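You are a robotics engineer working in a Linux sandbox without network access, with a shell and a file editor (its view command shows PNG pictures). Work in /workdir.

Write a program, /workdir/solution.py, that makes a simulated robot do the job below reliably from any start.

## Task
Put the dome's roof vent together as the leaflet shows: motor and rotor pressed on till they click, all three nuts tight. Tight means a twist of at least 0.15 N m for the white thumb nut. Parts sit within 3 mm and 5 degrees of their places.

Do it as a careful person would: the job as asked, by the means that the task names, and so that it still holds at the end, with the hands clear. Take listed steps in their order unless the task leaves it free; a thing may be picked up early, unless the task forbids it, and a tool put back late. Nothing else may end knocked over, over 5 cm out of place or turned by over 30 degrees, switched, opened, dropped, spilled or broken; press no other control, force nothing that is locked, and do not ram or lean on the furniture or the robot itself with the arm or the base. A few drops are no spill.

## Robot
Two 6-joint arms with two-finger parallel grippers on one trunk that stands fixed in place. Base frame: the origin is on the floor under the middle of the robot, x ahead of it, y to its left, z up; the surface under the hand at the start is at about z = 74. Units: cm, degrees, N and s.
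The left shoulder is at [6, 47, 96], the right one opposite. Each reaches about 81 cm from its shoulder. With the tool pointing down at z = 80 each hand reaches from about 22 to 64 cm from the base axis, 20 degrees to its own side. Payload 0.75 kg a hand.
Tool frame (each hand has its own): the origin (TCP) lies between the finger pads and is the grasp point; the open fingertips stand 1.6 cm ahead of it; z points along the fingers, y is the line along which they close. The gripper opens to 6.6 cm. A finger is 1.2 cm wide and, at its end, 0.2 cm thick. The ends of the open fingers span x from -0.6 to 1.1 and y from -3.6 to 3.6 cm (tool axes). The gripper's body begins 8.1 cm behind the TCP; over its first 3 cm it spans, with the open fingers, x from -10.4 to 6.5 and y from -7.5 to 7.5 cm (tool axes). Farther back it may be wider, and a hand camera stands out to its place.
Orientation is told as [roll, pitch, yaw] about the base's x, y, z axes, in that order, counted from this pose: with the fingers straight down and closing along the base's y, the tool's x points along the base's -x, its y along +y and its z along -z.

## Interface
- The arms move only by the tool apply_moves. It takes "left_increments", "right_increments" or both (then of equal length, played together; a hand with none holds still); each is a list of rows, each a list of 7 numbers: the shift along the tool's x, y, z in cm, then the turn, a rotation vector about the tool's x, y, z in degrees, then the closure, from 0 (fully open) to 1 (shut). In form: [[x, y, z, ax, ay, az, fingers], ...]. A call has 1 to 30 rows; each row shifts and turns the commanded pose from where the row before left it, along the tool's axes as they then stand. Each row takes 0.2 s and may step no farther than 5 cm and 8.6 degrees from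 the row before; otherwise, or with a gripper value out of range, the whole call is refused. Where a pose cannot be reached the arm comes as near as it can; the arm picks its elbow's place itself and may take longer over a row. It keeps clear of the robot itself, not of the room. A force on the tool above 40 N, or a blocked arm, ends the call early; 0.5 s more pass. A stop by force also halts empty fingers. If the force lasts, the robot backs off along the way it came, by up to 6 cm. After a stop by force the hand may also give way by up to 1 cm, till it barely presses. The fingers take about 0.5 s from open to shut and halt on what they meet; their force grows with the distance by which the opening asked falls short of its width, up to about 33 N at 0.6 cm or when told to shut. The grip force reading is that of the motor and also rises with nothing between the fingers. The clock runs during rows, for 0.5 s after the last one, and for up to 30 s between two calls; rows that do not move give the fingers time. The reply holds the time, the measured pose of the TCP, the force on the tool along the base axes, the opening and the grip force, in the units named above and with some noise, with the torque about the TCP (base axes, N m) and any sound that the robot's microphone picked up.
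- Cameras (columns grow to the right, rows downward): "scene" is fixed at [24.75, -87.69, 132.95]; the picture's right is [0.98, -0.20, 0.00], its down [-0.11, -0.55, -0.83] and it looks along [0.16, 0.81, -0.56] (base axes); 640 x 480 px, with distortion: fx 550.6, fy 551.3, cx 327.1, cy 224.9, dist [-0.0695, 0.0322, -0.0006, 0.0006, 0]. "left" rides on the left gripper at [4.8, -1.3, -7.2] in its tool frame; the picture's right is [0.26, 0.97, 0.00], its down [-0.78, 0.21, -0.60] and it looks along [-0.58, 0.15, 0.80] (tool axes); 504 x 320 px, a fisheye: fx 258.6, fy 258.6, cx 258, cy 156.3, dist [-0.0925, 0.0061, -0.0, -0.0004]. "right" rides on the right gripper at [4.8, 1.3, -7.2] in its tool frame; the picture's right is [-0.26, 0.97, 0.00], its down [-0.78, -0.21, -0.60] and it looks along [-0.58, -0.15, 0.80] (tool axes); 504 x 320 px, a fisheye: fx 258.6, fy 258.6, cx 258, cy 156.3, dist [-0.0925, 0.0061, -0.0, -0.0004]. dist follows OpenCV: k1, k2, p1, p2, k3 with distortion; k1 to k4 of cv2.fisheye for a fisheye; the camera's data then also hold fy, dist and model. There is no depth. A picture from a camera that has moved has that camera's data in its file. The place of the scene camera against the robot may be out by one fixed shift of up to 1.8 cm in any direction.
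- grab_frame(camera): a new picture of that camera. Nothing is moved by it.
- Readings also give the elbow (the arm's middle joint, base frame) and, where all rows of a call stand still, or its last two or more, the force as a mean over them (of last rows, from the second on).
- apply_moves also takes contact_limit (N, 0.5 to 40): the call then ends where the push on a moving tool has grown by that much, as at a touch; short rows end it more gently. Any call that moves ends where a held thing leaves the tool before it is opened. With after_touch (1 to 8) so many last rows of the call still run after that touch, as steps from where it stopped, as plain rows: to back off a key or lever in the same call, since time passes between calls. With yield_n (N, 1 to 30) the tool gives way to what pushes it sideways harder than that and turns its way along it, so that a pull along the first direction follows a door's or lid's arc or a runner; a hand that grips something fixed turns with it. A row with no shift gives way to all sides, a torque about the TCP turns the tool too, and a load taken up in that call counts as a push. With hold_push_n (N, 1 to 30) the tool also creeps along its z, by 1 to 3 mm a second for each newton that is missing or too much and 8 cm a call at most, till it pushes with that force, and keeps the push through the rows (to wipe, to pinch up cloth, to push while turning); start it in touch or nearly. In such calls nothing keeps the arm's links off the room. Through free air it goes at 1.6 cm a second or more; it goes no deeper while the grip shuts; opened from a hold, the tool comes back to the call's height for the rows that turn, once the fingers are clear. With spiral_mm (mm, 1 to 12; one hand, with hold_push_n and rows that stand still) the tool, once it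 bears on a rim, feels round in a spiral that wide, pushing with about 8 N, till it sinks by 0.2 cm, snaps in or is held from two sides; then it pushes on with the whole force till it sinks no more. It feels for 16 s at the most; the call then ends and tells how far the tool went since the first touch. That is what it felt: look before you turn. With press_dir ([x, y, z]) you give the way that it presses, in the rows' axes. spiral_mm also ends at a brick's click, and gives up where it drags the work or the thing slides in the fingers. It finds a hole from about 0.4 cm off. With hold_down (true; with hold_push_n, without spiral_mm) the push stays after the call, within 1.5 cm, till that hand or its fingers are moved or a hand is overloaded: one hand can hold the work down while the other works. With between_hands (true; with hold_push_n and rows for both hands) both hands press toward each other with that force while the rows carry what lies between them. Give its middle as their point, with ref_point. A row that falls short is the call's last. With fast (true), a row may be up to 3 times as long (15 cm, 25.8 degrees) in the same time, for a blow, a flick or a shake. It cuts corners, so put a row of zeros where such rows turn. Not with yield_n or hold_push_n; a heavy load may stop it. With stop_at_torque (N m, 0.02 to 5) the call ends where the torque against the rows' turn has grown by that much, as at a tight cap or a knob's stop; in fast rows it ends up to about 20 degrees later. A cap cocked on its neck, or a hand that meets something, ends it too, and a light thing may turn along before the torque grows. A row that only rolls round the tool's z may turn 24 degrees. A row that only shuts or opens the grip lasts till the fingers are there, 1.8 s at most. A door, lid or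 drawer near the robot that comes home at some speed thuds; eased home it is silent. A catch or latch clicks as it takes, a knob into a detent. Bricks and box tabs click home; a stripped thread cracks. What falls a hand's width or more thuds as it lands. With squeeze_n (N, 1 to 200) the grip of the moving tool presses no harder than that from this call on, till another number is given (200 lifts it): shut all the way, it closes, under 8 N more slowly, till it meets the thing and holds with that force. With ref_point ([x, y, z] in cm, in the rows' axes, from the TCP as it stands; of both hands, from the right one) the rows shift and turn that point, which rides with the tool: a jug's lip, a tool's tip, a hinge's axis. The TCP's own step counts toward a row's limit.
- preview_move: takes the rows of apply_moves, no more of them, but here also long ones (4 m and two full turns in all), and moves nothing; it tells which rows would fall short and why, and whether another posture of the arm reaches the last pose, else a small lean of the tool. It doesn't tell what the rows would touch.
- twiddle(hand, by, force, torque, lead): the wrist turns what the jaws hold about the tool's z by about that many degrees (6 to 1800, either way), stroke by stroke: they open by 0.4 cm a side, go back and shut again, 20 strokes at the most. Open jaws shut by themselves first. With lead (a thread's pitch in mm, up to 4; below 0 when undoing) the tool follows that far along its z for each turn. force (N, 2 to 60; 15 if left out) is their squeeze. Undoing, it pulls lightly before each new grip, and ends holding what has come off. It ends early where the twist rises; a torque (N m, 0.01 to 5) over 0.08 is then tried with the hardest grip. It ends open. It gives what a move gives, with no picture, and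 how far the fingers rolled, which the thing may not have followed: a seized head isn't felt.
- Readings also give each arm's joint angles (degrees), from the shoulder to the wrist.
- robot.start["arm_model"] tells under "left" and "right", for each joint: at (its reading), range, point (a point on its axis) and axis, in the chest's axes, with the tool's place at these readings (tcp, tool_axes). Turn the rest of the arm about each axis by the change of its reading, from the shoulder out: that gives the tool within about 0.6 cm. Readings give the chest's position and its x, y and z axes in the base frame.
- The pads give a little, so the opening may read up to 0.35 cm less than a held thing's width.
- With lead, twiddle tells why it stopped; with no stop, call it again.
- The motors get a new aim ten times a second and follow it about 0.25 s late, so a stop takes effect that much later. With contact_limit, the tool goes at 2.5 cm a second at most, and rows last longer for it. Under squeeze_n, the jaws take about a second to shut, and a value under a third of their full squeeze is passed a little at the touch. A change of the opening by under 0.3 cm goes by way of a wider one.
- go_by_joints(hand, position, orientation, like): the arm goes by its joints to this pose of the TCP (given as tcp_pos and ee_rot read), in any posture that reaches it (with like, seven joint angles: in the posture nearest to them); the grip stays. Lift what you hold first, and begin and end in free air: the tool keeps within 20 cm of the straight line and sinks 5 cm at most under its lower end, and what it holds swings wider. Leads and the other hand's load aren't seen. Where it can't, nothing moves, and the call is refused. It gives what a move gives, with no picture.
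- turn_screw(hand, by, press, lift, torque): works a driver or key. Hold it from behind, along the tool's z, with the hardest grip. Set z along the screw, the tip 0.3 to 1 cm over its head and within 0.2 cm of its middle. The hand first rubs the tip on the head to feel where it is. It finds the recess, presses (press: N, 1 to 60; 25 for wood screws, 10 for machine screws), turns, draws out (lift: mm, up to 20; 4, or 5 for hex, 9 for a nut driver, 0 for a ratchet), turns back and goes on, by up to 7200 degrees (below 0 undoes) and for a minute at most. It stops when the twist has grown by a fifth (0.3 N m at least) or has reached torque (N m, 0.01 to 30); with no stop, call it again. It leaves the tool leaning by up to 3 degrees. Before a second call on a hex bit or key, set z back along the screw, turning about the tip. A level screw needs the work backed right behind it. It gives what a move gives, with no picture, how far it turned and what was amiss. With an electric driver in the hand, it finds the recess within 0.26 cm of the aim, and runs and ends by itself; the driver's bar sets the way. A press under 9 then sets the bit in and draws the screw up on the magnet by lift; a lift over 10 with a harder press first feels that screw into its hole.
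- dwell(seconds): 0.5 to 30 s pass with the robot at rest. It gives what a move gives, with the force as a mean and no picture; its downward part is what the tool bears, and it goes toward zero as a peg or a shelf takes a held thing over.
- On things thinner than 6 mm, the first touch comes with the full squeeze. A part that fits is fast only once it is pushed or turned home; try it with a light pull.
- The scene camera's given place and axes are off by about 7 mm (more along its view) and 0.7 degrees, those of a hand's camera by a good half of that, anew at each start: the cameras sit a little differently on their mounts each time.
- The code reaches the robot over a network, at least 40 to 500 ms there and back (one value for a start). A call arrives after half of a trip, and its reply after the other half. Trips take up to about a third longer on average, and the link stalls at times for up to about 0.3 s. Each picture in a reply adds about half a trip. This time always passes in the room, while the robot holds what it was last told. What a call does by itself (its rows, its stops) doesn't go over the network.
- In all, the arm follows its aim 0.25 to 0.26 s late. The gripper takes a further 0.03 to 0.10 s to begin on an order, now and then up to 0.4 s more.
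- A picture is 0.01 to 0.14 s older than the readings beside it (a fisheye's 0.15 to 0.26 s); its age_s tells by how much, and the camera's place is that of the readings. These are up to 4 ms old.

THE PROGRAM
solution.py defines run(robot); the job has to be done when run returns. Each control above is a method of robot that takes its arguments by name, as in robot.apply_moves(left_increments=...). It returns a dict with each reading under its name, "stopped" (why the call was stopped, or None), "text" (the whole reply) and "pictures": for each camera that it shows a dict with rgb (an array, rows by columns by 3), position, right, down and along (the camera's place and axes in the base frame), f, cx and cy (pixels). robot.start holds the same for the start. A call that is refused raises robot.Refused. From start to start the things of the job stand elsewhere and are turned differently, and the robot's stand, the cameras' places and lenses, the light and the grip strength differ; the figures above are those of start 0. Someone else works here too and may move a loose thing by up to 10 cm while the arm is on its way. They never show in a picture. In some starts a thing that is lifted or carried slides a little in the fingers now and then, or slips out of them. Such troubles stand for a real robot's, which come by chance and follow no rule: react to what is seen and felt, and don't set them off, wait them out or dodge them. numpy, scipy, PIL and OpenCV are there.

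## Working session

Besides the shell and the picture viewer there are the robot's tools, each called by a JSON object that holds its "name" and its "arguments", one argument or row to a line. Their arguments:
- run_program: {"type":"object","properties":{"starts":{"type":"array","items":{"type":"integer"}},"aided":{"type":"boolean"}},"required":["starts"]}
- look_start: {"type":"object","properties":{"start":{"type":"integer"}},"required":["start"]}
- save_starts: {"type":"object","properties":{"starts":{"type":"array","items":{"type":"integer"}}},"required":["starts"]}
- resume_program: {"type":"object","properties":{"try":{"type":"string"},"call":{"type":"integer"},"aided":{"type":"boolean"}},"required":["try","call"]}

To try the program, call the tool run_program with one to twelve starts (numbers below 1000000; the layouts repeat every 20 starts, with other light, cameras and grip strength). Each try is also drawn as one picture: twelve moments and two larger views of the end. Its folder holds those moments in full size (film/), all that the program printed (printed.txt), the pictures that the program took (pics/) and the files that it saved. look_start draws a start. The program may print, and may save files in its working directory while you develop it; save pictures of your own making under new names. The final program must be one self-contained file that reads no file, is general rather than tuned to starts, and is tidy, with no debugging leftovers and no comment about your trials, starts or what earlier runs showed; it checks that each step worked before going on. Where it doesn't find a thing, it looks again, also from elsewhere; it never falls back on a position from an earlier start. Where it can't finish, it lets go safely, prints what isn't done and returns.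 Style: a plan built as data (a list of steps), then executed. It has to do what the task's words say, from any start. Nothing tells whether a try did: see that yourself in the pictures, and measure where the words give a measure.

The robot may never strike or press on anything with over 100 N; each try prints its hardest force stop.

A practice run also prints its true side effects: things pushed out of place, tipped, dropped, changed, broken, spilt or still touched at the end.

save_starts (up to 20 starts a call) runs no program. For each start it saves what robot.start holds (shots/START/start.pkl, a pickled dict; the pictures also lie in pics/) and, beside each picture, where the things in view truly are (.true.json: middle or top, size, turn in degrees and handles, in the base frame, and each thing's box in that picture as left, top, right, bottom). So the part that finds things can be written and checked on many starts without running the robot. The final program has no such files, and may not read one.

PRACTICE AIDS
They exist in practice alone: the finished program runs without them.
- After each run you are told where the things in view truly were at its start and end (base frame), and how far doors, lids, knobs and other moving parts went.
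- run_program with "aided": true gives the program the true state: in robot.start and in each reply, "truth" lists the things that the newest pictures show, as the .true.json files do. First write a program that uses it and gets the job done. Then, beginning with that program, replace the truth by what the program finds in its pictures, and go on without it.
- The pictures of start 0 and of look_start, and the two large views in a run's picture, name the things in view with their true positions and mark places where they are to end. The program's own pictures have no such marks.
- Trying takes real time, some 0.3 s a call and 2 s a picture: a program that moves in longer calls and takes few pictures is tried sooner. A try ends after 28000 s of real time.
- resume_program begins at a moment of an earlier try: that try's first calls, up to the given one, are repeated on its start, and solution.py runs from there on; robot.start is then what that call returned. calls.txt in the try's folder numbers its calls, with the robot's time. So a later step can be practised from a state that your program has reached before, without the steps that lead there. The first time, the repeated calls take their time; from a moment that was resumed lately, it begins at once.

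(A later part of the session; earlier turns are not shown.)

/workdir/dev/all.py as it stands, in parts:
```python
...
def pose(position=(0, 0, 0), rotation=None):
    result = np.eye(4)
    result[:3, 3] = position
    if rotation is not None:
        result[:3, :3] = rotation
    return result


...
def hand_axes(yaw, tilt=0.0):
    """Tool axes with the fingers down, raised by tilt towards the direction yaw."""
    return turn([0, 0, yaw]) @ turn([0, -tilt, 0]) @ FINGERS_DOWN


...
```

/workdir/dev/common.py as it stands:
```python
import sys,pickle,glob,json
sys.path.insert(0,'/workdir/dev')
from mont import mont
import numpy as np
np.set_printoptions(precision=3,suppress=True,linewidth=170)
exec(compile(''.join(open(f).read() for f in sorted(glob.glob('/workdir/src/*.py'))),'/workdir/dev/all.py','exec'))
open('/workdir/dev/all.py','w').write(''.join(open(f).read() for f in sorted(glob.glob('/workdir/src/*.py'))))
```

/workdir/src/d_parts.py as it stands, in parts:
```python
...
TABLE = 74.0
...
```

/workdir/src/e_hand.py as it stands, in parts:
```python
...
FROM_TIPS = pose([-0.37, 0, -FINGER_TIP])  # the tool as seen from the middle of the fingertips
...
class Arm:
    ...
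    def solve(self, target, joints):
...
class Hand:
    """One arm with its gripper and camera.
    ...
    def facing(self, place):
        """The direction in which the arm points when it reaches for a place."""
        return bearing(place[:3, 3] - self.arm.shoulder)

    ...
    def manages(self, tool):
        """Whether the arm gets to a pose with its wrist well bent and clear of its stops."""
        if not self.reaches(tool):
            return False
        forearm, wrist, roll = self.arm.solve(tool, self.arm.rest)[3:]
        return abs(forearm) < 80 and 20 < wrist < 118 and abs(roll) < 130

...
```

View /workdir/runs/053_start260/film.png

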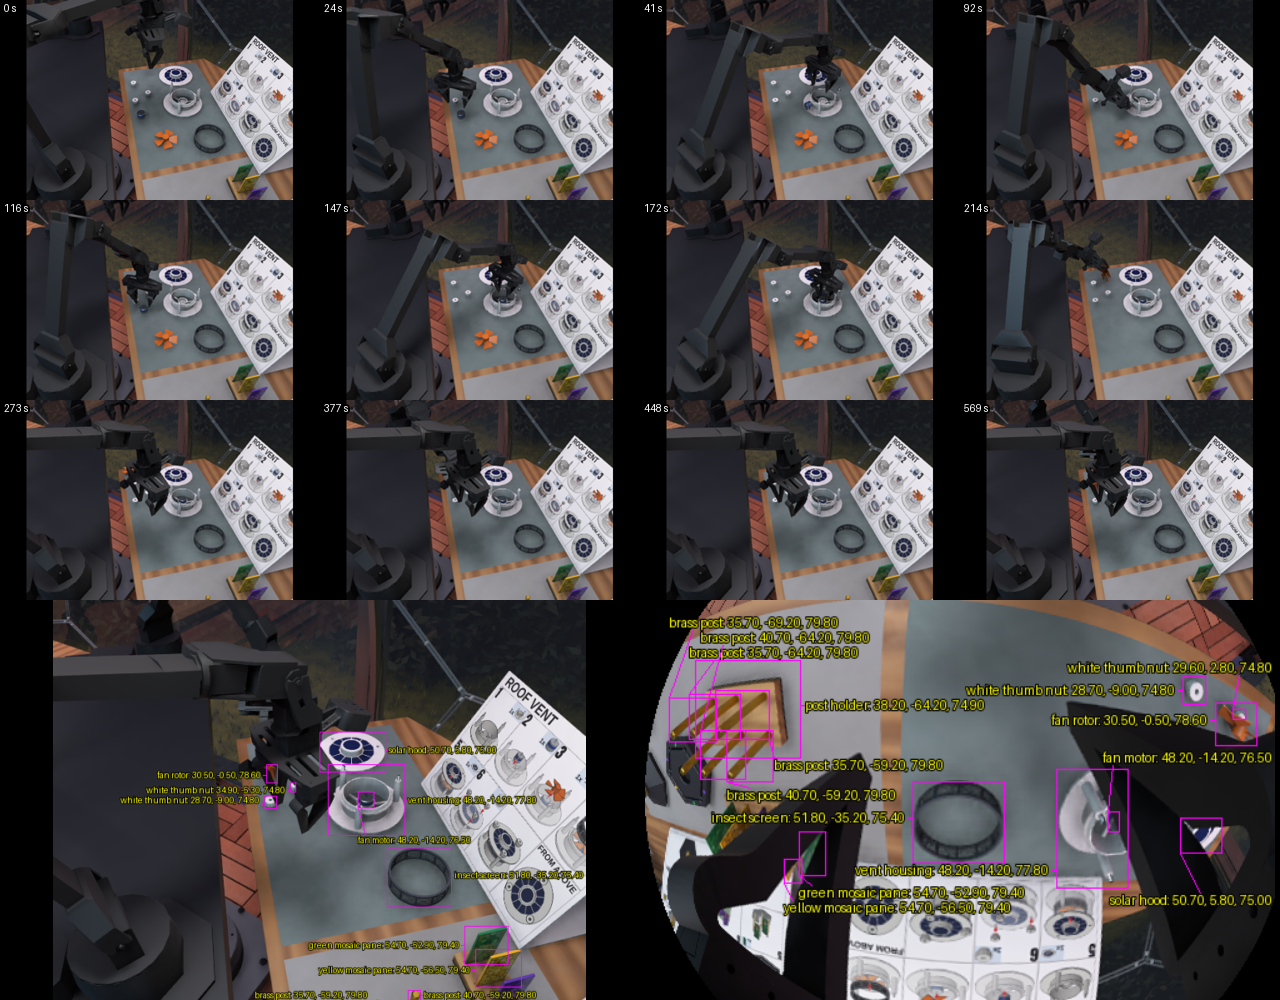

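```bash
cd /workdir && tail -32 runs/053_start260/moves.txt | cut -c1-260; ls runs/053_start260/film; ls runs/053_start260/pics | tail -8; head -30 runs/053_start260/out.txt | cut -c1-250; cat dev/spy.py | head -150
```

```text
209 439.9 rest/travel/move r ents=15 [30.32, -36.88, 98.16] [-2.8, 0.4, 20.8] F [4.7, 1.5, 2.5] T [-0.07, 0.07, 0.0] w 6.6 0.1 
210 442.6 look_from/travel/move l ents=10 [33.95, 12.71, 83.86] [0.0, -0.5, -51.0] F [-4.4, 6.6, -0.6] T [-0.19, -0.1, 0.0] w 6.4 0.0 
212 447.7 rest/travel/move l ents=10 [27.1, 27.83, 96.99] [-0.1, 0.0, -45.2] F [3.7, -2.7, -0.3] T [-0.16, -0.15, 0.0] w 6.4 0.1 
213 450.3 look_from/travel/move r ents=9 [36.08, -23.05, 89.93] [-2.5, -0.8, -8.9] F [-4.5, -3.5, -0.7] T [-0.12, 0.11, 0.03] w 6.6 0.1 
215 455.3 rest/travel/move r ents=9 [30.25, -36.73, 98.14] [-2.5, 0.5, 20.7] F [0.9, 0.9, 0.4] T [0.11, -0.15, 0.02] w 6.6 0.1 
216 458.0 look_from/travel/move l ents=10 [27.96, 8.21, 98.27] [-0.1, -0.3, -14.9] F [-4.1, 8.8, -3.2] T [-0.21, -0.09, 0.0] w 6.4 0.1 
218 462.3 look_from/travel/move l ents=7 [39.87, 12.02, 94.13] [0.2, 0.3, -19.9] F [-7.1, 6.3, -3.2] T [-0.19, -0.15, 0.0] w 6.4 0.1 
220 467.3 look_from/travel/move l ents=7 [34.82, 9.55, 83.15] [0.0, -0.1, -52.6] F [0.4, 0.5, 1.4] T [0.06, 0.1, 0.0] w 6.4 0.0 
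222 472.7 rest/travel/move l ents=11 [27.19, 27.77, 96.93] [-0.3, 0.1, -45.1] F [2.8, -3.8, -0.3] T [-0.19, -0.12, 0.03] w 6.4 0.1 
223 475.8 look_from/travel/move r ents=12 [45.23, -17.08, 89.89] [-2.6, 1.0, 39.2] F [-7.3, -6.8, -1.8] T [0.07, -0.17, 0.02] w 6.6 0.0 
225 509.3 rest/travel/move r ents=12 [30.31, -36.72, 98.12] [-2.6, 0.5, 20.9] F [3.8, 2.0, 0.2] T [0.16, -0.14, 0.0] w 6.6 0.0 
226 512.2 look_from/travel/move l ents=11 [34.7, 9.89, 84.39] [0.3, 0.0, -52.6] F [-4.4, 6.8, 0.2] T [0.04, -0.02, -0.02] w 6.4 0.0 
228 516.1 look_from/travel/move l ents=13 [34.53, 9.75, 83.85] [0.5, 0.1, 22.5] F [-1.1, 1.4, -0.2] T [0.02, 0.08, 0.02] w 6.4 0.0 
230 522.0 look_from/travel/move l ents=24 [34.74, 9.53, 84.06] [0.1, 0.0, -127.3] F [4.2, -5.1, -0.1] T [0.15, 0.17, 0.02] w 6.4 0.1 
232 525.7 look_from/travel/move l ents=13 [34.42, 9.87, 83.83] [-0.1, 0.7, -52.7] F [-1.2, -0.2, -1.0] T [0.17, 0.11, 0.0] w 6.4 0.1 
234 542.6 close_in/travel/move l ents=9 [34.41, 3.68, 77.96] [2.3, 23.7, -89.8] F [-6.2, 12.0, 2.4] T [0.17, 0.08, 0.04] w 5.0 0.0 
235 543.6 close_in/settle/move l ents=1 [34.87, 3.26, 78.45] [3.2, 22.9, -90.1] F [-2.9, 2.9, -3.3] T [-0.14, -0.01, 0.01] w 5.0 0.0 
237 545.2 close_in/settle/move l ents=2 [34.12, 4.25, 75.33] [3.3, 22.6, -90.7] F [8.3, -13.0, -3.6] T [0.15, 0.02, 0.02] w 5.0 0.0 
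238 546.2 close_in/settle/move l ents=1 [34.17, 4.4, 75.41] [3.1, 22.7, -91.0] F [4.1, -7.3, -4.4] T [-0.2, -0.1, -0.03] w 5.0 0.1 
239 547.1 close_in/settle/move l ents=1 [34.11, 4.26, 75.63] [3.2, 22.6, -90.9] F [-1.8, 1.7, -3.9] T [-0.23, -0.07, -0.03] w 5.0 0.0 
240 548.0 close_in/settle/move l ents=1 [34.38, 3.86, 75.85] [3.9, 21.6, -90.8] F [7.1, -15.3, -4.5] T [0.16, 0.13, 0.06] w 5.0 0.1 
241 549.0 close_in/settle/move l ents=1 [34.23, 4.12, 75.88] [3.6, 22.3, -90.6] F [7.0, -10.3, -3.6] T [-0.17, -0.07, -0.06] w 5.0 0.2 
243 550.5 close_in/settle/move l ents=1 [33.86, 4.41, 75.59] [2.7, 22.5, -90.8] F [8.0, -14.6, -4.4] T [0.22, 0.04, 0.07] w 5.0 0.0 
244 551.5 close_in/settle/move l ents=1 [33.93, 4.47, 75.62] [2.9, 22.6, -91.2] F [0.4, 1.6, -2.7] T [-0.2, -0.04, -0.01] w 5.0 0.0 
245 552.4 close_in/settle/move l ents=1 [34.09, 4.35, 75.95] [3.0, 22.4, -90.9] F [-2.3, 4.1, -3.1] T [-0.19, -0.12, -0.08] w 5.0 0.1 
247 554.0 take/close_in/grip l ents=1 [34.09, 4.28, 76.15] [3.1, 22.3, -90.5] F [-2.3, 5.1, -0.2] T [-0.22, -0.1, -0.02] w 3.15 30.3 
249 559.5 put_down/travel/move l ents=14 [28.81, -4.52, 85.16] [0.6, -49.7, -102.5] F [2.1, -0.5, 2.9] T [-0.02, 0.09, -0.19] w 3.15 29.9 
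250 560.5 put_down/settle/move l ents=1 [28.91, -4.44, 84.03] [0.1, -49.9, -102.0] F [0.0, 0.4, 2.4] T [-0.01, 0.13, -0.21] w 3.15 30.1 
251 561.6 touch_down/bear/move l ents=2 [28.94, -4.46, 83.56] [0.4, -49.9, -102.4] F [-1.0, 0.8, 3.3] T [0.01, -0.02, -0.12] w 3.15 30.2 
252 562.7 touch_down/bear/move l ents=2 [28.86, -4.41, 82.91] [-0.1, -49.7, -102.1] F [-2.2, 3.0, 2.5] T [0.01, 0.06, -0.13] w 3.15 30.2 
253 563.9 touch_down/bear/move l ents=2 [28.88, -4.56, 82.82] [-0.1, -50.3, -101.8] F [-1.9, 2.7, 4.7] T [0.0, 0.19, -0.15] w 3.15 29.7 
254 568.7 put_down/tip_back/move l ents=29 [30.52, 2.47, 81.14] [0.4, -51.0, -102.2] F [-2.2, 2.3, 0.8] T [0.09, -0.15, 0.06] w 0.0 22.5 {'stopped': 'stopped in row 21 (left hand): the held thing left the tool; the commanded pose is now the measured one'}
00_0s.png
01_24s.png
02_41s.png
03_92s.png
04_116s.png
05_147s.png
06_172s.png
07_214s.png
08_273s.png
09_377s.png
10_448s.png
11_569s.png
287_left.json
287_left.png
293_left.json
293_left.png
297_left.json
297_left.png
299_left.json
299_left.png
[(True, array([ 4.55,  1.29, -7.14])), (True, array([ 5.26, -1.44, -7.61]))]
CHECK 2 114 t 0 real 187 lag [-0.2 -3.1 -1.1 -0.3 -0.2 -0.3  0.2 -0.5 -0.3  0.2  0.4  0.2]
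== press the rotor onto the shaft till it clicks
> 114 0 take rotor [ 35.9  -30.64  74.09] y-19.2 t[0. 0.]
   117 inspect [ 34.95 -28.    76.23] y-10.6 t[-0.1  0.1] r0.65 r0.65  TRUE [34.9, -28.4, 75.0] y-81 t180 | [48.2, -14.2, 77.8] y-90 t0 
   approach right lean 180 cost 152 aside -44 handlean 35 tilt 145 graze 0
   125 close_in  0.73/69 0.73/70 0.71/63 G [4.11 0.08 2.47] [-33.   -0.5] TRUE [34.9, -28.4, 75.0] y-82 t180 | [48.2, -14.2, 77.8] y-90 t0 
> 125 205.9 put_down right
   130 touch_down   G [4.11 0.08 2.47] [-33.   -0.5] TRUE [36.0, 5.7, 78.1] y-62 t97 | [48.2, -14.2, 77.8] y-90 t0 
   ! 131 221.6 apply_moves {'stopped': 'stopped in row 27 (right hand): the held thing left the tool; the commanded pose is now the measured one', 'right hand out of reach, approached as far as the arm can': "row 26 (row 26: the arm would meet the ro
   131 tip_back RAISED   TRUE [29.6, 2.8, 74.8] y-122 t0 | [48.2, -14.2, 77.8] y-90 t0 
press the rotor onto the shaft till it clicks: the rotor left the fingers
> 131 221.6 recover
> 131 221.6 let_go right 5
   138 overlook True 0.77/480  TRUE [48.2, -14.2, 77.8] y-90 t0 b[-0.  -0.1  2.6 -0.8]
   140 notice  h[50.7  5.9] s[ 51.3 -35.2] r[30.5 15. ] n[30.1  3.4] n[28.9 -8.4] n[35.2 -4.9]   
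> 140 235.7 take rotor [30.51 15.02 74.24] y-22.3 t[-0. -0.]
   144 notice  s[ 51.3 -35.2] n[30.1  3.4] n[28.9 -8.4] n[35.2 -4.9] h[51.1  4.7] n[36.6 -9.1]   
   144 inspect  r0.91 0.92/277 0.53/264 0.53/264 r0.61 r0.60 r0.77  TRUE [29.5, 13.4, 75.0] y51 t180 | [48.2, -14.2, 77.8] y-90 t0 
   147 notice  n[36.6 -9.1] h[50.6  5.8] s[ 51.  -35.3] n[28.3 -8.5] n[34.6 -4.9] n[29.5  3.4]   
   149 notice  n[36.6 -9.1] h[50.6  5.8] n[34.6 -4.9] s[ 52.  -35.3] n[29.4 -8.4] n[30.6  3.5]   
   151 notice  n[36.6 -9.1] h[50.6  5.8] n[29.4 -8.4] s[ 51.8 -34.9] n[35.5 -4.5] n[30.4  3.7]   
   153 notice  n[36.6 -9.1] n[29.4 -8.4] h[50.7  6.2] s[ 51.2 -34.7] r[29.8 15.1] n[29.7  3.8] n[34.8 -4.4]   
> 153 266.5 take rotor [29.82 15.1  74.45] y-22.5 t[-0.  0.]
   156 notice  n[36.6 -9.1] n[29.4 -8.4] s[ 51.2 -34.7] n[29.7  3.8] n[34.8 -4.4] h[51.1  4.7]   
   156 inspect  r0.91 0.92/273 0.55/265 0.56/264 r0.70 r0.59 r0.52 r0.61  TRUE [29.5, 13.4, 75.0] y51 t180 | [48.2, -14.2, 77.8] y-90 t0 
   159 notice  n[36.6 -9.1] n[29.7  3.8] h[51.   5.8] s[ 51.3 -35.2] n[34.9 -4.9] n[28.6 -8.5]   
   161 notice  n[36.6 -9.1] s[ 51.3 -35.2] n[28.6 -8.5] h[50.5  6. ] n[34.4 -4.7] n[29.3  3.6]   
   163 notice  n[36.6 -9.1] n[28.6 -8.5] n[34.4 -4.7] n[29.3  3.6] h[51.2  6. ] s[ 51.5 -35. ]   
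   166 notice  n[36.6 -9.1] n[28.6 -8.5] n[34.4 -4.7] n[29.3  3.6] s[ 51.5 -35. ] h[51.1  3.7] r[29.8 10.7] n[ 29.9 -12.5] n[30.3 -0.1]   


import pickle, sys, time, traceback, os
np.set_printoptions(precision=2, suppress=True, linewidth=250)
LOG = []; ABORT = True; SPY = [None]; MAXTROUBLE = 99
def desc(T): return 'None' if T is None else '%s y%.1f t%s' % (T[:3, 3], bearing(T[:3, 0]), np.degrees(T[:2, 2]).round(1))
class Spy:
    def __init__(self, robot):
        self._r = robot; self.Refused = robot.Refused; self.start = dict(robot.start); self.n = 0
        self.truth = robot.start.get('truth'); self.t = 0
        self.f = open('moves.txt', 'w'); SPY[0] = self
    def __getattr__(self, name):
        if name.startswith('__'): raise AttributeError(name)
        def call(**k):
            r = getattr(self._r, name)(**k); self.n += 1
            self.truth = r.get('truth', self.truth); self.t = r.get('t', self.t)
            if name != 'grab_frame' and 't' in r:
                s = 'left' if 'left_increments' in k or k.get('hand') == 'left' else 'right'
                extra = {a: b for a, b in r.items() if not a.startswith(('left_', 'right_', 'chest', 'stopped in', 'stops so far', 'left joints', 'right joints')) and a not in ('t', 'text', 'pictures', 'truth') and b is not None}
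                st = [f.name for f in traceback.extract_stack() if f.name not in ('call', 'play', 'send', 'follow', 'wrapper')][-3:]
                print(self.n, r['t'], '/'.join(st), s[0], *['%s=%s' % (a[-4:], len(b) if 'incr' in a else np.round(b, 2)) for a, b in k.items() if name != 'go_by_joints' and not isinstance(b, str)], r[s + '_tcp_pos'], r[s + '_ee_rot'], 'F', r[s + '_ft_force'], 'T', r[s + '_torque'], 'w', r[s + '_width'], r[s + '_gripper_force'], extra or '', file=self.f, flush=True)
                if extra: print('   !', self.n, r['t'], name, extra)
                if ABORT and any(w in str(extra) for w in ('other arm', 'leant', 'blocked')): raise RuntimeError('abort')
            elif r.get('heard'): print('   !', self.n, name, r['heard'])
            return r
        return call
    def true(self, word):
        return [t for t in self.truth or [] if word in t['name']]
    def tell(self, *words):
        return ' | '.join('%s %s y%g t%g' % (t['name'].split()[-1], t['centre'], t['yaw'], t['tilt']) for w in words for t in self.true(w))
_look = Hand.look
def look(self):
    p = _look(self)
    LOG.append(dict(n=self.robot.n, side=self.side, rgb=p.rgb.astype(np.uint8), camera=p.camera.copy(), mount=self.mount.copy(), width=self.width, truth=self.robot.truth,
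                    load=self.load and self.load.name, grasp=self.grasp.copy(), site=JOB[0].site, site_left=JOB[0].site_from_left, wanted=[w.name for w in JOB[0].wanted], turned=dict(JOB[0].turned),
                    lens=(p.focal, p.middle, p.dist), where=[f.name for f in traceback.extract_stack() if f.name != 'wrapper'][-7:-1]))
    return p
Hand.look = look
JOB = [None]; JL = []
_call = Hand.call
def call(self, control, **k):
    r = _call(self, control, **k)
    if control == 'apply_moves' and not self.adrift:
        jac = self.arm.forward(self.joints)[1]
        tau = np.degrees(jac[:3]).T @ np.array(r[self.side + '_ft_force']) / 100 + jac[3:].T @ np.array(r[self.side + '_torque'])
        JL.append((self.side, self.robot.n, self.arm.solve(self.command, self.joints) - self.joints, tau, self.joints, self.force))
    return r
Hand.call = call
_track = track
def track(sight, guess, *a, **k):
    f = _track(sight, guess, *a, **k); SC.append('%.2f/%d' % (f.score, f.count)); return f
_recognise = recognise
def recognise(*a, **k):
    f = _recognise(*a, **k)
    if f.score > .5: SC.append('r%.2f' % f.score)
    return f
SC = []
_rummage = rummage
def rummage(sight, part, middle):
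    n = len(SC); f = _rummage(sight, part, middle); del SC[n:]; return f
_agreed = agreed
def agreed(sights, part, place):
    n = len(SC); f = _agreed(sights, part, place); del SC[n:]
    if f.score > .55: SC.append('a%.2f/%d/t%.0f/p%.1f' % (f.score, f.count, lean_of(f.place), max(painted(s, part, f.place) for s in sights)))
    return f
_leads = leads
def leads(sights, part, lifts):
    r = _leads(sights, part, lifts); print('   leads', ['%s t%.0f' % (part.middle(p).round(1), lean_of(p)) for p in r], 'TRUE', SPY[0].tell(part.name)); return r
_approach = Job.approach
def approach(self, hand, part, place):
    c, t = _approach(self, hand, part, place)
    if lean_of(place) > 1 or self.by_vent(part, place): print('   approach', hand.side, 'lean %.0f cost %.0f' % (lean_of(place), c), '' if t is None else 'aside %.0f handlean %.0f tilt %.0f graze %d' % (wrap(bearing(t[:3, 1]) - 90 - hand.facing(place)), 180 - lean_of(t), bearing(-(inverse(t) @ place)[[2, 0], 2]), self.grazing(t, self.opening_for(part, place))))
    return c, t
Job.approach = approach
def short(x):
    if isinstance(x, Part): return x.name
    if isinstance(x, Hand): return x.side
    if isinstance(x, np.ndarray): return desc(x) if x.shape == (4, 4) else str(x)
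    if isinstance(x, (list, tuple)): return '[' + ', '.join(map(short, x)) + ']'
    if isinstance(x, float): return '%.2f' % x
    return str(x) if isinstance(x, (int, str, bool, np.bool_)) else ''
def watch(name, before=False):
    fn = getattr(Job, name, None)
    if not fn: return
    def wrapper(self, *a, **k):
        spy = SPY[0]
        if before: print('>', spy.n, spy.t, name, *map(short, a)); return fn(self, *a, **k)
        SC.clear(); r = 'RAISED'
        try:
            r = fn(self, *a, **k); return r
        finally:
            R = self.right; w = R.load.name if R.load else next((x.name for x in a if isinstance(x, Part)), 'nut')
            tr = ' | '.join('%s y%g t%g' % (t['centre'], t['yaw'], t['tilt']) for t in spy.true(w) + spy.true('housing') if 'nut' not in t['name'] or min(norm(t['centre'][:2] - h.tool[:2, 3]) for h in (R, self.left)) < 4)
            print('  ', spy.n, name, short(r), ' '.join(SC) if name != 'notice' else ' '.join('%s%s' % (k.name[0], p[:2, 3].round(1)) for k, p in self.loose), 'G %s %s' % (R.grasp[:3, 3], np.degrees(R.grasp[:2, 2]).round(1)) if R.load else '', 'TRUE ' + tr if tr and name != 'notice' else '', 'b%s' % R.bias[1:5].round(1) if name == 'overlook' else 'L%.0f R%.0f z%.2f tw%.2f %.0f' % (self.left.force[2], R.force[2], R.tool[2, 3] - TABLE - NUT.seat - FINGER_TIP, R.twist, self.turned[a[0]]) if name in ('stroke', 'wring') else '')
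    setattr(Job, name, wrapper)
for _n in ('gauge', 'overlook', 'notice', 'sits', 'stroke', 'inspect', 'close_in', 'comes_along', 'see_nut', 'wring'): watch(_n)
for _n in ('take', 'put_down', 'insert', 'hold_down', 'recover', 'stand_by', 'let_go', 'set_upright', 'place_vent'): watch(_n, True)
PARTS = {p.name: p for p in (HOUSING, MOTOR, ROTOR, SCREEN, HOOD, NUT)}
SHAPES = [HOUSING.shape, WITH_MOTOR, WITH_ROTOR, WITH_SCREEN, WITH_HOOD]
class Pk(pickle.Pickler):
    def persistent_id(self, o):
        if isinstance(o, Part): return o.name
        if isinstance(o, Shape): return SHAPES.index(o) if o in SHAPES else 4
class Upk(pickle.Unpickler):
    def persistent_load(self, i): return PARTS[i] if isinstance(i, str) else SHAPES[i]
def checkpoint(job, tag):
    d = {k: v for k, v in job.__dict__.items() if k not in ('left', 'right')}
    for h in (job.left, job.right): d[h.side] = {k: v for k, v in h.__dict__.items() if k not in ('robot', 'arm', 'pair')}
    d['n'] = SPY[0].n; d['model'] = SPY[0].start['arm_model']
    with open('ck%s.pkl' % tag, 'wb') as f: Pk(f).dump(d)
    print('CHECK', tag, SPY[0].n, 't', SPY[0].t, 'real %.0f' % (time.time() - T0), 'lag', job.right.lag.ravel().round(1))
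RESUME = FRESH = None; STALE = 0; T0 = time.time(); LAST = 99
_init = Job.__init__
def init(self, robot):
    _init(self, robot); JOB[0] = self
    print([(h.calibrated, h.mount[:3, 3]) for h in (self.right, self.left)])
    if RESUME:
        d = Upk(open('/workdir/runs/%s/ck%d.pkl' % RESUME, 'rb')).load()
        for h in (self.left, self.right): h.__dict__.update(d.pop(h.side))
        for h in (self.left, self.right) * STALE:
            h.read(robot.start); h.command, h.adrift, h.opening = h.arm.forward(h.joints)[0], True, h.width
        robot.n = d.pop('n') + 3; d.pop('model'); self.__dict__.update(d)
        for k in self.tight: self.vent = self.vent.carrying(NUT.shape, STUDS[k] + NUT.seat * UP)
Job.__init__ = init
_carry = carry_out
def carry_out(job, name, *a):
    i = [s[0] for s in PLAN].index(name)
    if RESUME and i < RESUME[1] or i > LAST: return True
    checkpoint(job, i); print('==', name)
    return _carry(job, name, *a)
def spied(main):
    def run(robot):
        spy = Spy(robot)
        if RESUME or FRESH:
            spy.start = dict(robot.dwell(seconds=0.5))
            spy.start['arm_model'] = pickle.load(open('/workdir/shots/%d/start.pkl' % FRESH, 'rb'))['arm_model'] if FRESH else Upk(open('/workdir/runs/%s/ck%d.pkl' % RESUME, 'rb')).load()['model']
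            spy.start['pictures'] = {c: robot.grab_frame(camera=c)['pictures'][c] for c in ('left', 'right')}
        out = sys.stdout; sys.stdout = open('out.txt', 'w', buffering=1)
        try:
            main(spy)
        except Exception:
            traceback.print_exc(file=sys.stdout)
        finally:
            sys.stdout = out
            for r in LOG: r['png'] = cv2.imencode('.png', r.pop('rgb'))[1]
            pickle.dump(JL, open('joints.pkl', 'wb')); pickle.dump(LOG, open('log.pkl', 'wb'))
            print(''.join([l[:130].rstrip() + "\n" for l in open('out.txt') if l[0].isalpha() and not l.startswith(('CHECK', 'Traceback'))][-2:]), 'real %.0f cpu %.0f' % (time.time() - T0, time.process_time()))
    return run
run = spied(run)
```

```bash
cd /workdir && cat src/c_fit.py src/b_picture.py; cat dev/v.py; cat dev/t45.py; cat dev/drop.py dev/opt_drop.py
```

```text
# ---------------------------------------------------------------- outlines and their fit to pictures

class Shape:
    """The edges of a part made of upright round pieces, and the solids that hide them.

    An edge's shade is +1 where it is lighter on its left (inside, for a ring), -1 where
    it is darker there and 0 where that depends on the light.
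    """

    def __init__(self):
        self.edges, self.solids = [], []

    def ring(self, radius, z, shade=0, side=0, at=(0, 0), count=48, name="", foot=False):
        """A level circle; side +1 keeps the half that faces the camera, -1 the other. A foot shows whole from below."""
        angles = (np.arange(count) + 0.5) * 2 * np.pi / count
        outward = np.column_stack([np.cos(angles), np.sin(angles), np.zeros(count)])
        points = outward * radius + [at[0], at[1], z]
        tangents = np.cross(UP, outward)

        def trace(eye):
            facing, from_below = np.sum(outward * (eye - points), 1), eye[2] < z
            return points, -tangents if from_below else tangents, (facing * side >= 0) | (foot and from_below)
        self.edges.append((trace, shade, name))
        return self

    def wall(self, radius, low, high, shade=0, at=(0, 0), count=5, name=""):
        """The two upright borders of a cylinder."""
        heights = np.tile(np.linspace(low, high, count), 2)
        hands = np.repeat([1.0, -1.0], count)

        def trace(eye):
            towards = eye[:2] - at[:2]
            angles = np.arctan2(towards[1], towards[0]) + hands * np.arccos(radius / max(norm(towards), radius))
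            points = np.column_stack([at[0] + radius * np.cos(angles), at[1] + radius * np.sin(angles), heights])
            return points, hands[:, None] * UP, np.full(2 * count, norm(towards) > radius + 0.15 * (eye[2] - high))
        self.edges.append((trace, shade, name))
        return self

    def line(self, start, end, shade=0, count=5, name=""):
        start, end = np.array(start, float), np.array(end, float)
        points = start + ((np.arange(count) + 0.5) / count)[:, None] * (end - start)
        tangents = np.tile(unit(end - start), (count, 1))
        self.edges.append((lambda eye: (points, tangents, np.ones(count, bool)), shade, name))
        return self

    def solid(self, inner, outer, low, high, at=(0, 0)):
        self.solids.append((np.array(at[:2], float), inner, outer, low, high))
        return self

    def carrying(self, other, at):
        """A new shape: this one with another standing at a point of it."""
        def placed(trace):
            def moved(eye):
                points, tangents, shown = trace(eye - at)
                return points + at, tangents, shown
            return moved
        both = Shape()
        both.edges = self.edges + [(placed(trace), shade, name) for trace, shade, name in other.edges]
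        both.solids = self.solids + [(middle + at[:2], inner, outer, low + at[2], high + at[2])
                                     for middle, inner, outer, low, high in other.solids]
        return both

    def touches(self, points, margin):
        """Which points lie in the solids, these grown by margin."""
        inside = np.zeros(len(points), bool)
        for at, inner, outer, low, high in self.solids:
            out, z = norm(points[:, :2] - at), points[:, 2]
            inside |= np.max([inner - out, out - outer, low - z, z - high], 0) < margin
        return inside

    def hides(self, points, eye, margin=-0.04):
        """Which points lie behind the solids, these grown by margin."""
        hidden = np.zeros(len(points), bool)
        way = eye - points
        rise = np.where(np.abs(way[:, 2]) < 1e-6, 1e-6, way[:, 2])
        for at, inner, outer, low, high in self.solids:
            ends = np.sort([(low - margin - points[:, 2]) / rise, (high + margin - points[:, 2]) / rise], 0).clip(0, 1)
            offset = points[:, :2] - at
            closest = (-np.sum(offset * way[:, :2], 1) / np.maximum(np.sum(way[:, :2] ** 2, 1), 1e-9)).clip(*ends)
            least, first, last = (norm(offset + way[:, :2] * part[:, None]) for part in (closest, *ends))
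            hidden |= (ends[1] > ends[0]) & (least < outer + margin) & (np.maximum(first, last) > inner - margin)
        return hidden

    def outline(self, eye):
        """Points, tangents, shades, names and visibility of the edges as seen from eye."""
        traces = [trace(eye) for trace, _, _ in self.edges]
        points, tangents, shown = (np.concatenate(column) for column in zip(*traces))
        sizes = [len(trace[0]) for trace in traces]
        shades = np.repeat([edge[1] for edge in self.edges], sizes)
        names = np.repeat([edge[2] for edge in self.edges], sizes)
        return points, tangents, shades, names, shown & ~self.hides(points, eye)


class Sight:
    """A shape in one picture; poses are given in a frame in which the camera stands at `camera`."""

    def __init__(self, picture, shape, camera=None, covers=()):
        self.picture, self.shape, self.covers = picture, shape, covers
        self.camera = picture.camera if camera is None else camera

    def trace(self, place):
        """The visible edge points of the shape standing at place."""
        to_camera = inverse(self.camera) @ place
        eye = inverse(to_camera)[:3, 3]
        points, tangents, shades, names, shown = self.shape.outline(eye)
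        for shape, other in self.covers:
            across = inverse(other) @ place
            shown &= ~shape.hides(apply(across, points), apply(across, eye), 0.12)
        pixels = self.picture.project(apply(to_camera, points))
        along = unit(self.picture.project(apply(to_camera, points + 0.01 * tangents)) - pixels)
        keep = np.flatnonzero(shown & self.picture.shows(pixels))
        left = np.column_stack([along[:, 1], -along[:, 0]])
        return Trace(to_camera, keep, points[keep], pixels[keep], left[keep], shades[keep], names[keep])

    def match(self, trace, reach):
        """For each traced point, the offset in pixels of the likeliest edge within reach, and its weight."""
        steps = np.arange(-reach - 1, reach + 1.01, 0.5)
        spots = trace.pixels[:, None] + steps[:, None] * trace.left[:, None]
        along = trace.left[:, None, ::-1] * [1, -1]
        values = sum(sample(self.picture.smooth, spots + shift * along) for shift in (-1.0, 0.0, 1.0)) / 3
        slope = values[:, 2:] - values[:, :-2]
        size = edge_size(slope, trace.shades[:, None]) * self.picture.shows(spots[:, 1:-1])
        before, here, after = size[:, :-2], size[:, 1:-1], size[:, 2:]
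        contrast = here / (values[:, 2:-2].mean(2) + 25) * ((here >= before) & (here > after))
        best = np.argmax(np.sqrt(contrast) * np.exp(-0.5 * (steps[2:-2] / (0.7 * reach)) ** 2), 1)
        rows = np.arange(len(best))
        a, b, c = before[rows, best], here[rows, best], after[rows, best]
        offsets = steps[2:-2][best] + np.clip(0.25 * (c - a) / np.maximum(2 * b - a - c, 1e-6), -0.25, 0.25)
        return offsets, np.clip((contrast[rows, best] - 0.015) / 0.06, 0, 1)


class Trace:
    def __init__(self, to_camera, index, points, pixels, left, shades, names):
        self.to_camera, self.index, self.points, self.pixels = to_camera, index, points, pixels
        self.left, self.shades, self.names = left, shades, names


def edge_size(slope, shades):
    """Size of a colour slope, or zero where it runs against the expected shade."""
    return np.sqrt(np.mean(slope ** 2, -1)) * (slope.mean(-1) * shades >= 0)


class Fit:
    """The pose at which shapes' edges lie on those of their pictures.

    spread holds the pose's likely error around `expected` (cm along and degrees about its own
    axes). score is the share of the visible edge points that were found.
    """

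    def __init__(self, sights, start, spread, reaches=(6, 4, 3, 2, 2), expected=None):
        self.place = start
        expected = start if expected is None else expected
        stiffness = 1 / np.asarray(spread, float) ** 2
        for reach in reaches:
            slopes, offsets, weights, _ = self.measure(sights, reach)
            drift = inverse(expected) @ self.place
            drift = np.concatenate([drift[:3, 3], turn_of(drift)])
            step = np.zeros(6)
            for width in np.array([0.8, 0.5, 0.35, 0.3]) * reach:
                trust = weights / (1 + ((offsets - slopes @ step) / width) ** 2) ** 2
                normal = slopes.T @ (slopes * trust[:, None]) + np.diag(stiffness)
                step = np.linalg.solve(normal, slopes.T @ (trust * offsets) - stiffness * drift)
            self.place = self.place @ pose(step[:3], turn(step[3:]))
        _, offsets, weights, self.names = self.measure(sights, 3)
        self.found = np.minimum(2 * weights, 1) * np.exp(-0.5 * (offsets / 0.9) ** 2)
        self.count = len(offsets)
        self.score = float(self.found.sum() / max(self.count, 15))
        self.error = np.sqrt(np.diag(np.linalg.inv(normal)))

    def measure(self, sights, reach):
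        columns = []
        for sight in sights:
            trace = sight.trace(self.place)
            moves = [np.broadcast_to(axis, trace.points.shape) for axis in np.eye(3)]
            moves += [np.radians(np.cross(axis, trace.points)) for axis in np.eye(3)]
            moved = sight.picture.project(apply(trace.to_camera, trace.points + 0.01 * np.array(moves)))
            slopes = np.sum((moved - trace.pixels) * trace.left, 2).T / 0.01
            columns.append((slopes, *sight.match(trace, reach), trace.names))
        return [np.concatenate(column) for column in zip(*columns)]

    def share(self, name):
        """Share of the visible points of the named edges that were found."""
        chosen = self.names == name
        return float(self.found[chosen].sum() / max(chosen.sum(), 10))


def sweep(sight, place, reach):
    """Slides the outline over the picture by up to reach pixels; gives the best score and pose."""
    trace = sight.trace(place)
    if len(trace.points) < 8:
        return 0.0, place
    thin = slice(None, None, len(trace.points) // 160 + 1)
    steps = np.arange(-reach, reach + 0.1, 2.0)
    shifts = np.stack(np.meshgrid(steps, steps), -1).reshape(-1, 2)
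    spots = trace.pixels[thin] + shifts[:, None]
    ahead, behind = (sample(sight.picture.blurred, spots + way * trace.left[thin]) for way in (1.5, -1.5))
    contrast = edge_size(ahead - behind, trace.shades[thin]) / ((ahead + behind).mean(2) / 2 + 25)
    shown = sight.picture.shows(spots)
    scores = np.sum(np.minimum(contrast / 0.2, 1) * shown, 1) / np.maximum(shown.sum(1), 0.8 * shown.shape[1])
    best = np.argmax(scores)
    middle = trace.pixels.mean(0)
    slide = swing(sight.picture.ray(middle), sight.picture.ray(middle + shifts[best]))
    centre = apply(trace.to_camera, trace.points.mean(0))
    return float(scores[best]), pose(sight.camera[:3, :3] @ (slide @ centre - centre)) @ place


# ---------------------------------------------------------------- pictures

class Picture:
    """One picture with its lens, its camera's pose and a mask of usable pixels."""

    def __init__(self, data):
        self.rgb = np.asarray(data["rgb"]).astype(np.float32)
        self.smooth, self.blurred = (cv2.GaussianBlur(self.rgb, (0, 0), width) for width in (0.6, 1.2))
        self.focal = np.array([data["f"], data.get("fy", data["f"])], float)
        self.middle = np.array([data["cx"], data["cy"]], float)
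        self.dist = np.array(data.get("dist", np.zeros(5)), float)
        self.fisheye = data.get("model") == "fisheye"
        axes = np.column_stack([data["right"], data["down"], data["along"]])
        self.camera = pose(data["position"], Rotation.from_matrix(axes).as_matrix())
        rows, columns = np.indices(self.rgb.shape[:2])
        self.usable = np.ones(rows.shape, np.uint8)
        if self.fisheye:
            self.usable[np.hypot(columns - self.middle[0], rows - self.middle[1]) > 0.985 * self.focal[0]] = 0

    def project(self, points):
        """Pixels of points given in the camera's frame."""
        flat, depth, k = points[..., :2], points[..., 2], self.dist
        if self.fisheye:
            radius = np.maximum(norm(flat), 1e-9)
            angle = np.minimum(np.arctan2(radius, depth), 1.6)
            a2 = angle ** 2
            bent = flat * (angle * (1 + a2 * (k[0] + a2 * (k[1] + a2 * (k[2] + a2 * k[3])))) / radius)[..., None]
        else:
            flat = flat / np.maximum(depth, 1e-3)[..., None]
            x, y = flat[..., 0], flat[..., 1]
            r2 = x * x + y * y
            gain = 1 + r2 * (k[0] + r2 * (k[1] + r2 * k[4]))
            bent = np.stack([x * gain + 2 * k[2] * x * y + k[3] * (r2 + 2 * x * x),
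                             y * gain + 2 * k[3] * x * y + k[2] * (r2 + 2 * y * y)], -1)
        return bent * self.focal + self.middle

    def ray(self, pixel):
        """Unit vector, in the camera's frame, through a pixel."""
        matrix = np.array([[self.focal[0], 0, self.middle[0]], [0, self.focal[1], self.middle[1]], [0, 0, 1]])
        undistort = cv2.fisheye.undistortPoints if self.fisheye else cv2.undistortPoints
        flat = undistort(np.array(pixel, float).reshape(1, 1, 2), matrix, self.dist)
        return unit(np.append(flat.ravel(), 1.0))

    def shows(self, pixels):
        return sample(self.usable, pixels, cv2.INTER_NEAREST, cv2.BORDER_CONSTANT) > 0


def sample(image, pixels, mode=cv2.INTER_LINEAR, border=cv2.BORDER_REPLICATE):
    """Values of an image at an array of pixels."""
    flat = pixels.reshape(-1, 2).astype(np.float32)
    padded = np.zeros((len(flat) // 1024 + 1, 1024, 2), np.float32)
    padded.reshape(-1, 2)[:len(flat)] = flat
    values = cv2.remap(image, padded, None, mode, borderMode=border)
    return values.reshape((-1,) + image.shape[2:])[:len(flat)].reshape(pixels.shape[:-1] + image.shape[2:])


from dims import *
PARTS = {p.name: p for p in (HOUSING, MOTOR, ROTOR, SCREEN, HOOD, NUT)}
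def built(r):
    w=r['wanted']
    return WITH_HOOD if 'hood' not in w else WITH_SCREEN if 'screen' not in w else WITH_ROTOR if 'rotor' not in w else WITH_MOTOR if 'motor' not in w else HOUSING.shape
def at(L,n): return [r for r in L if r['n']>=n][0]
def tr(r,w): return [t for t in r['truth'] if w in t['name']]
if __name__=='__main__':
    ims=[]
    for a in sys.argv[1].split(','):
        if ':' in a: run,a=a.split(':');L=log(run)
        r=at(L,int(a));P=pic(r);cov=[];im=None
        if r['load'] and r['side']=='right':
            p=PARTS[r['load']];cov=[(p.shape,P.tool@r['grasp'])];im=draw(Sight(P,p.shape),P.tool@r['grasp'],2,gamma=.75)
        S=Sight(P,built(r),covers=cov);f=track(S,r['site'] if r['side']=='right' or r['site_left'] is None else r['site_left'],[1,1,.5,1,1,3],24)
        im=draw(S,f.place,2,img=im,gamma=.75);cv2.putText(im,'%d %.2f'%(r['n'],f.score),(4,20),0,.6,(0,255,255));ims.append(im)
    mont(ims,'/workdir/pics/b.png',2,float(sys.argv[2]) if len(sys.argv)>2 else .9)
from v import *
ims=[]
for run in (251,253,255,257,260):
    L=log('052_start%d'%run)
    for up in (0,1):
      R=[r for r in L if 'inspect' in r['where'] and 'motor' not in r['wanted'] and tr(r,'rotor') and (tr(r,'rotor')[0]['tilt']>170)==up]
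      for r in R[:1]:
        P=pic(r);S=Sight(P,ROTOR.shape);t=tr(r,'rotor')[0]
        F=sightings(P,ROTOR,[np.array([*t['centre'][:2],74])])
        f=F[0] if F else recognise(S,np.array([*t['centre'][:2],74]),72)
        print(run,up,r['n'],len(F),'%.2f hub %.2f'%(f.score,f.share('hub')),desc(f.place))
        if up or run==251: ims.append(draw(S,f.place,2,box=(200,170),gamma=.75))
mont(ims,'/workdir/pics/b.png',3,1)

DROPS = {'motor': 1, 'rotor': 1, 'screen': 1, 'hood': 1, 'nut': 3}; SEED = 0; LATE = 0.3
_play = Hand.play; RNG = [None]
def play(self, steps, **options):
    spy = SPY[0]
    if RNG[0] is None:
        key = int(abs(spy._r.start['left_tcp_pos'][0] * 100)); RNG[0] = np.random.default_rng(key + SEED)
        if callable(DROPS): globals()['DROPS'] = DROPS(RNG[0])
    st = [f.name for f in traceback.extract_stack()]
    if self.load and DROPS.get(self.load.name) and 'travel' in st and 'put_down' not in st and len(steps) > 5:
        DROPS[self.load.name] -= 1
        k = int(RNG[0].uniform(LATE, 1) * len(steps)) - 1
        rows = [np.round([*s[:3, 3], *turn_of(s), 1.0 if i < k else max(1 - (self.width + 1.2) / FULL_WIDTH, 0)], 5).tolist() for i, s in enumerate(steps[:k + 2])]
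        self.call('apply_moves', **{self.side + '_increments': rows})
        spy.dwell(seconds=1.5); spy.grab_frame(camera='scene')
        print('DROP', self.load.name, spy.n, '%d/%d' % (k, len(steps)), ' | '.join('%s t%g' % (t['centre'], t['tilt']) for t in spy.true(self.load.name)))
        self.command, self.adrift = self.arm.forward(self.joints)[0], True
        return 'the held thing left the tool'
    return _play(self, steps, **options)
Hand.play = play
ATTEMPTS = 6; LAST = 2; LATE = 0.72; SEED = 1
def DROPS(rng):
    return {'motor': 1, 'rotor': 1}
_seek = Job.seek; SEEKS = [0]
def views(self, hands, _v=Job.views):
    SEEKS[0] += len(hands) == 2
    if SEEKS[0] > 3: raise RuntimeError('end')
    return _v(self, hands)
Job.views = views
_deaf = Hand.call
def call(self, control, **k):
    c = self.clicks; r = _deaf(self, control, **k); self.clicks = min(c, self.clicks); return r
Hand.call = call
```

```bash
cd /workdir && cp -r src dev/src_v8 && cd dev && cat ed.py dims.py | head -80 && cat > t46.py <<'E'
from v import *
import pickle
st=pickle.load(open('/workdir/shots/0/start.pkl','rb'))
class R: start=st
pair=[]
for side in ('right','left'):
    h=Hand(R,side,pair)
    print(side, st['arm_model'][side]['range'])
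    for spot in ((33,-25),(33,-10),(35,5),(44,-30)):
        out=[]
        for tilt in (65,75,82):
          for aside in (-100,-80,-60,-40,0,40,60,80,100):
            place=pose([*spot,TABLE+7.5]);tool=pose(place[:3,3],hand_axes(h.facing(place)+aside,tilt))@FROM_TIPS
            j=h.arm.solve(tool,h.arm.rest)[3:]
            if abs(aside) in (40,60,80,100) and aside>0: out.append('%d/%d:%s%s'%(tilt,aside,j.round(0).astype(int),'*' if h.manages(tool) else ''))
        print(spot,' '.join(out))
E
python3 t46.py
```

```text
P='/workdir/src/d_parts.py';H='/workdir/src/e_hand.py';J='/workdir/src/f_job.py';F='/workdir/src/c_fit.py';S='/workdir/dev/spy.py'
def sub(f,a,b):
    s=open(f).read(); assert s.count(a)==1,(f,a,s.count(a)); open(f,'w').write(s.replace(a,b))
def between(f,a,b,new):
    s=open(f).read(); i=s.index(a); j=s.index(b,i); open(f,'w').write(s[:i]+new+s[j:])
from common import *
def draw(sight,place,s=3,box=None,img=None,gamma=1):
    im=cv2.resize((255*(sight.picture.rgb[:,:,::-1]/255)**gamma).astype(np.uint8),None,fx=s,fy=s,interpolation=cv2.INTER_CUBIC) if img is None else img
    tr=sight.trace(place);o,w=sight.match(tr,3)
    for p,oo,ww in zip(tr.pixels,o,w):
        cv2.circle(im,tuple(np.round(((p+.5)*s-.5)*16).astype(int)),16,(0,255,0) if abs(oo)<1 and ww>.2 else (0,0,255),-1,cv2.LINE_AA,4)
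    if box and len(tr.pixels):
        c=((tr.pixels.min(0)+tr.pixels.max(0))/2*s);im=cv2.getRectSubPix(im,(int(box[0]*s),int(box[1]*s)),tuple(np.round(c)+.5))
    return im
def bundle(make,d,free,pics,places,spread,iters=(4,3,2,2,2,2),covers=None,sig=0.3,exp=None):
    """dims + poses"""
    d0=dict(d);exp=exp or list(places)
    for reach in iters:
        n=len(free);N=np.eye(n)/sig**2;b=-np.array([d[k]-d0[k] for k in free])/sig**2;keep=[]
        shapes=[make({**d,k:d[k]+.01}) for k in free];sh=make(d);sc=[]
        for i,P in enumerate(pics):
            S=Sight(P,sh,covers=covers[i] if covers else ())
            f=Fit([S],places[i],spread,(reach,),expected=exp[i]);places[i]=f.place;sc.append(f.score)
            J,o,w,_=f.measure([S],reach);tr=S.trace(f.place);eye=inverse(tr.to_camera)[:3,3]
            D=np.array([np.sum((P.project(apply(tr.to_camera,s2.outline(eye)[0][tr.index]))-tr.pixels)*tr.left,1)/.01 for s2 in shapes]).T
            w=w/(1+(o/(.5*reach))**2)**2
            A=J.T@(J*w[:,None])+np.diag(1/np.array(spread,float)**2);B=J.T@(D*w[:,None])
            dr=inverse(exp[i])@f.place;dr=np.r_[dr[:3,3],turn_of(dr)]
            N+=D.T@(D*w[:,None])-B.T@np.linalg.solve(A,B);b+=D.T@(w*o)-B.T@np.linalg.solve(A,J.T@(w*o)-dr/np.array(spread,float)**2)
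        x=np.linalg.solve(N,b)
        for k,v in zip(free,x): d[k]+=v
    print({k:(round(float(d[k]),3),round(float(e),3)) for k,e in zip(free,np.sqrt(np.diag(np.linalg.inv(N))))},np.round(sc,2))
    return d
def darkmask(P):
    m=(cv2.GaussianBlur(P.rgb.max(2),(0,0),1.5)<48).astype(np.uint8)
    n,l=cv2.connectedComponents(m);m=np.isin(l,[k for k in np.unique(l[-1]) if k])
    P.usable[cv2.dilate(m.astype(np.uint8),np.ones((9,9)))>0]=0
    return P

_st=pickle.load(open('/workdir/shots/0/start.pkl','rb'))
class _R: start=_st
_H={s:Hand(_R,s,[]) for s in ('left','right')}
def pic(r,mask=True):
    d=dict(_st['pictures'][r['side']]);d['rgb']=r['rgb'];P=Picture(d);P.camera=r['camera'].copy()
    if 'lens' in r: P.focal,P.middle,P.dist=r['lens']
    h=_H[r['side']];h.mount=r['mount'];h.width=r['width']
    if mask: h.mask_fingers(P)
    P.log=r;P.tool=r['camera']@inverse(r['mount']);return P
def log(run):
    L=pickle.load(open(sorted(glob.glob('/workdir/runs/%s*'%run))[0]+'/log.pkl','rb'))
    for r in L:
        if 'png' in r: r['rgb']=cv2.imdecode(r.pop('png'),1)
    return L
def tpose(t):
    w=t['name'].split()[-1]
    return pose([*t['centre'][:2],(t['foot_top_z'][0]+t['foot_top_z'][1]-t['size'][2])/2 if t['foot_top_z'][0]>74.01 else 74],turn([0,0,t['yaw']+(144 if w=='rotor' else 90)]))
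def desc(T): return '%s %s' % (T[:3, 3], turn_of(T))
def pset(k):
    L=pickle.load(open('/tmp/set_%s.pkl'%k,'rb'))
    for r in L: r['rgb']=cv2.imdecode(r.pop('png'),1)
    return L
HANDS=_H
right [[-175.0, 175.0], [-104.0, 70.0], [0.0, 0.0], [2.0, 178.0], [-175.0, 175.0], [-105.0, 126.0], [-175.0, 175.0]]
(33, -25) 65/40:[ 103   62 -169] 65/60:[  77   68 -158] 65/80:[  60   78 -152] 65/100:[  47   90 -150] 75/40:[ 104   74 -178] 75/60:[  80   77 -165] 75/80:[  63   86 -157] 75/100:[  50   98 -153] 82/40:[ 104   82 -182] 82/60:[  81   84 -169] 82/80:[  65   92 -159] 82/100:[  53  103 -154]
(33, -10) 65/40:[ 105   56 -154] 65/60:[  79   67 -143] 65/80:[  63   81 -137] 65/100:[  52   98 -135] 75/40:[ 110   68 -162] 75/60:[  85   75 -150] 75/80:[  68   89 -141] 75/100:[  58  105 -135] 82/40:[ 112   76 -166] 82/60:[  88   82 -153] 82/80:[  72   94 -143] 82/100:[  62  110 -134]
(35, 5) 65/40:[  96   49 -131] 65/60:[  75   67 -119]* 65/80:[  64   91 -108] 65/100:[  60  115 -102] 75/40:[ 107   58 -142] 75/60:[  84   73 -126] 75/80:[  73   95 -107] 75/100:[  68  116 -103] 82/40:[ 112   65 -147] 82/60:[  90   78 -130] 82/80:[  80   99 -103] 82/100:[  75  116 -104]
(44, -30) 65/40:[ 105   58 -160] 65/60:[  79   67 -149] 65/80:[  62   80 -143] 65/100:[  50   95 -141] 75/40:[ 109   70 -168] 75/60:[  84   76 -156] 75/80:[  67   88 -147] 75/100:[  55  102 -143] 82/40:[ 110   79 -172] 82/60:[  86   83 -159] 82/80:[  70   93 -149] 82/100:[  58  107 -143]
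left [[-175.0, 175.0], [-104.0, 70.0], [0.0, 0.0], [2.0, 178.0], [-175.0, 175.0], [-105.0, 126.0], [-175.0, 175.0]]
(33, -25) 65/40:[-57  53  71] 65/60:[-58  71  87] 65/80:[-48  89  88] 65/100:[-38 103  93] 75/40:[-74  50  85] 75/60:[-68  71  89] 75/80:[-54  89  93] 75/100:[-46 104  95] 82/40:[-84  50  91] 82/60:[-81  71 100] 82/80:[-63  89  98] 82/100:[-50 102  94]
(33, -10) 65/40:[-91  48 123] 65/60:[-72  68 111]* 65/80:[-63  94  99] 65/100:[-54 109 105] 75/40:[-104   55  135] 75/60:[-82  73 118] 75/80:[-73  98  96] 75/100:[-60 111 107] 82/40:[-111   62  140] 82/60:[-89  77 121] 82/80:[-80  98 100] 82/100:[-65 112 109]
(35, 5) 65/40:[-103   53  146] 65/60:[-78  66 135] 65/80:[-63  84 129]* 65/100:[-55 104 124]* 75/40:[-110   64  155] 75/60:[-86  74 142] 75/80:[-70  90 132] 75/100:[-63 111 121] 82/40:[-114   72  159] 82/60:[-90  80 145] 82/80:[-75  95 133] 82/100:[-70 115 117]
(44, -30) 65/40:[-42  60  62] 65/60:[-39  79  72] 65/80:[-35  93  79] 65/100:[-30 102  84] 75/40:[-59  51  75] 75/60:[-48  76  77] 75/80:[-41  92  81] 75/100:[-35 102  84] 82/40:[-69  47  85] 82/60:[-56  74  81] 82/80:[-46  91  82] 82/100:[-38 103  84]
```

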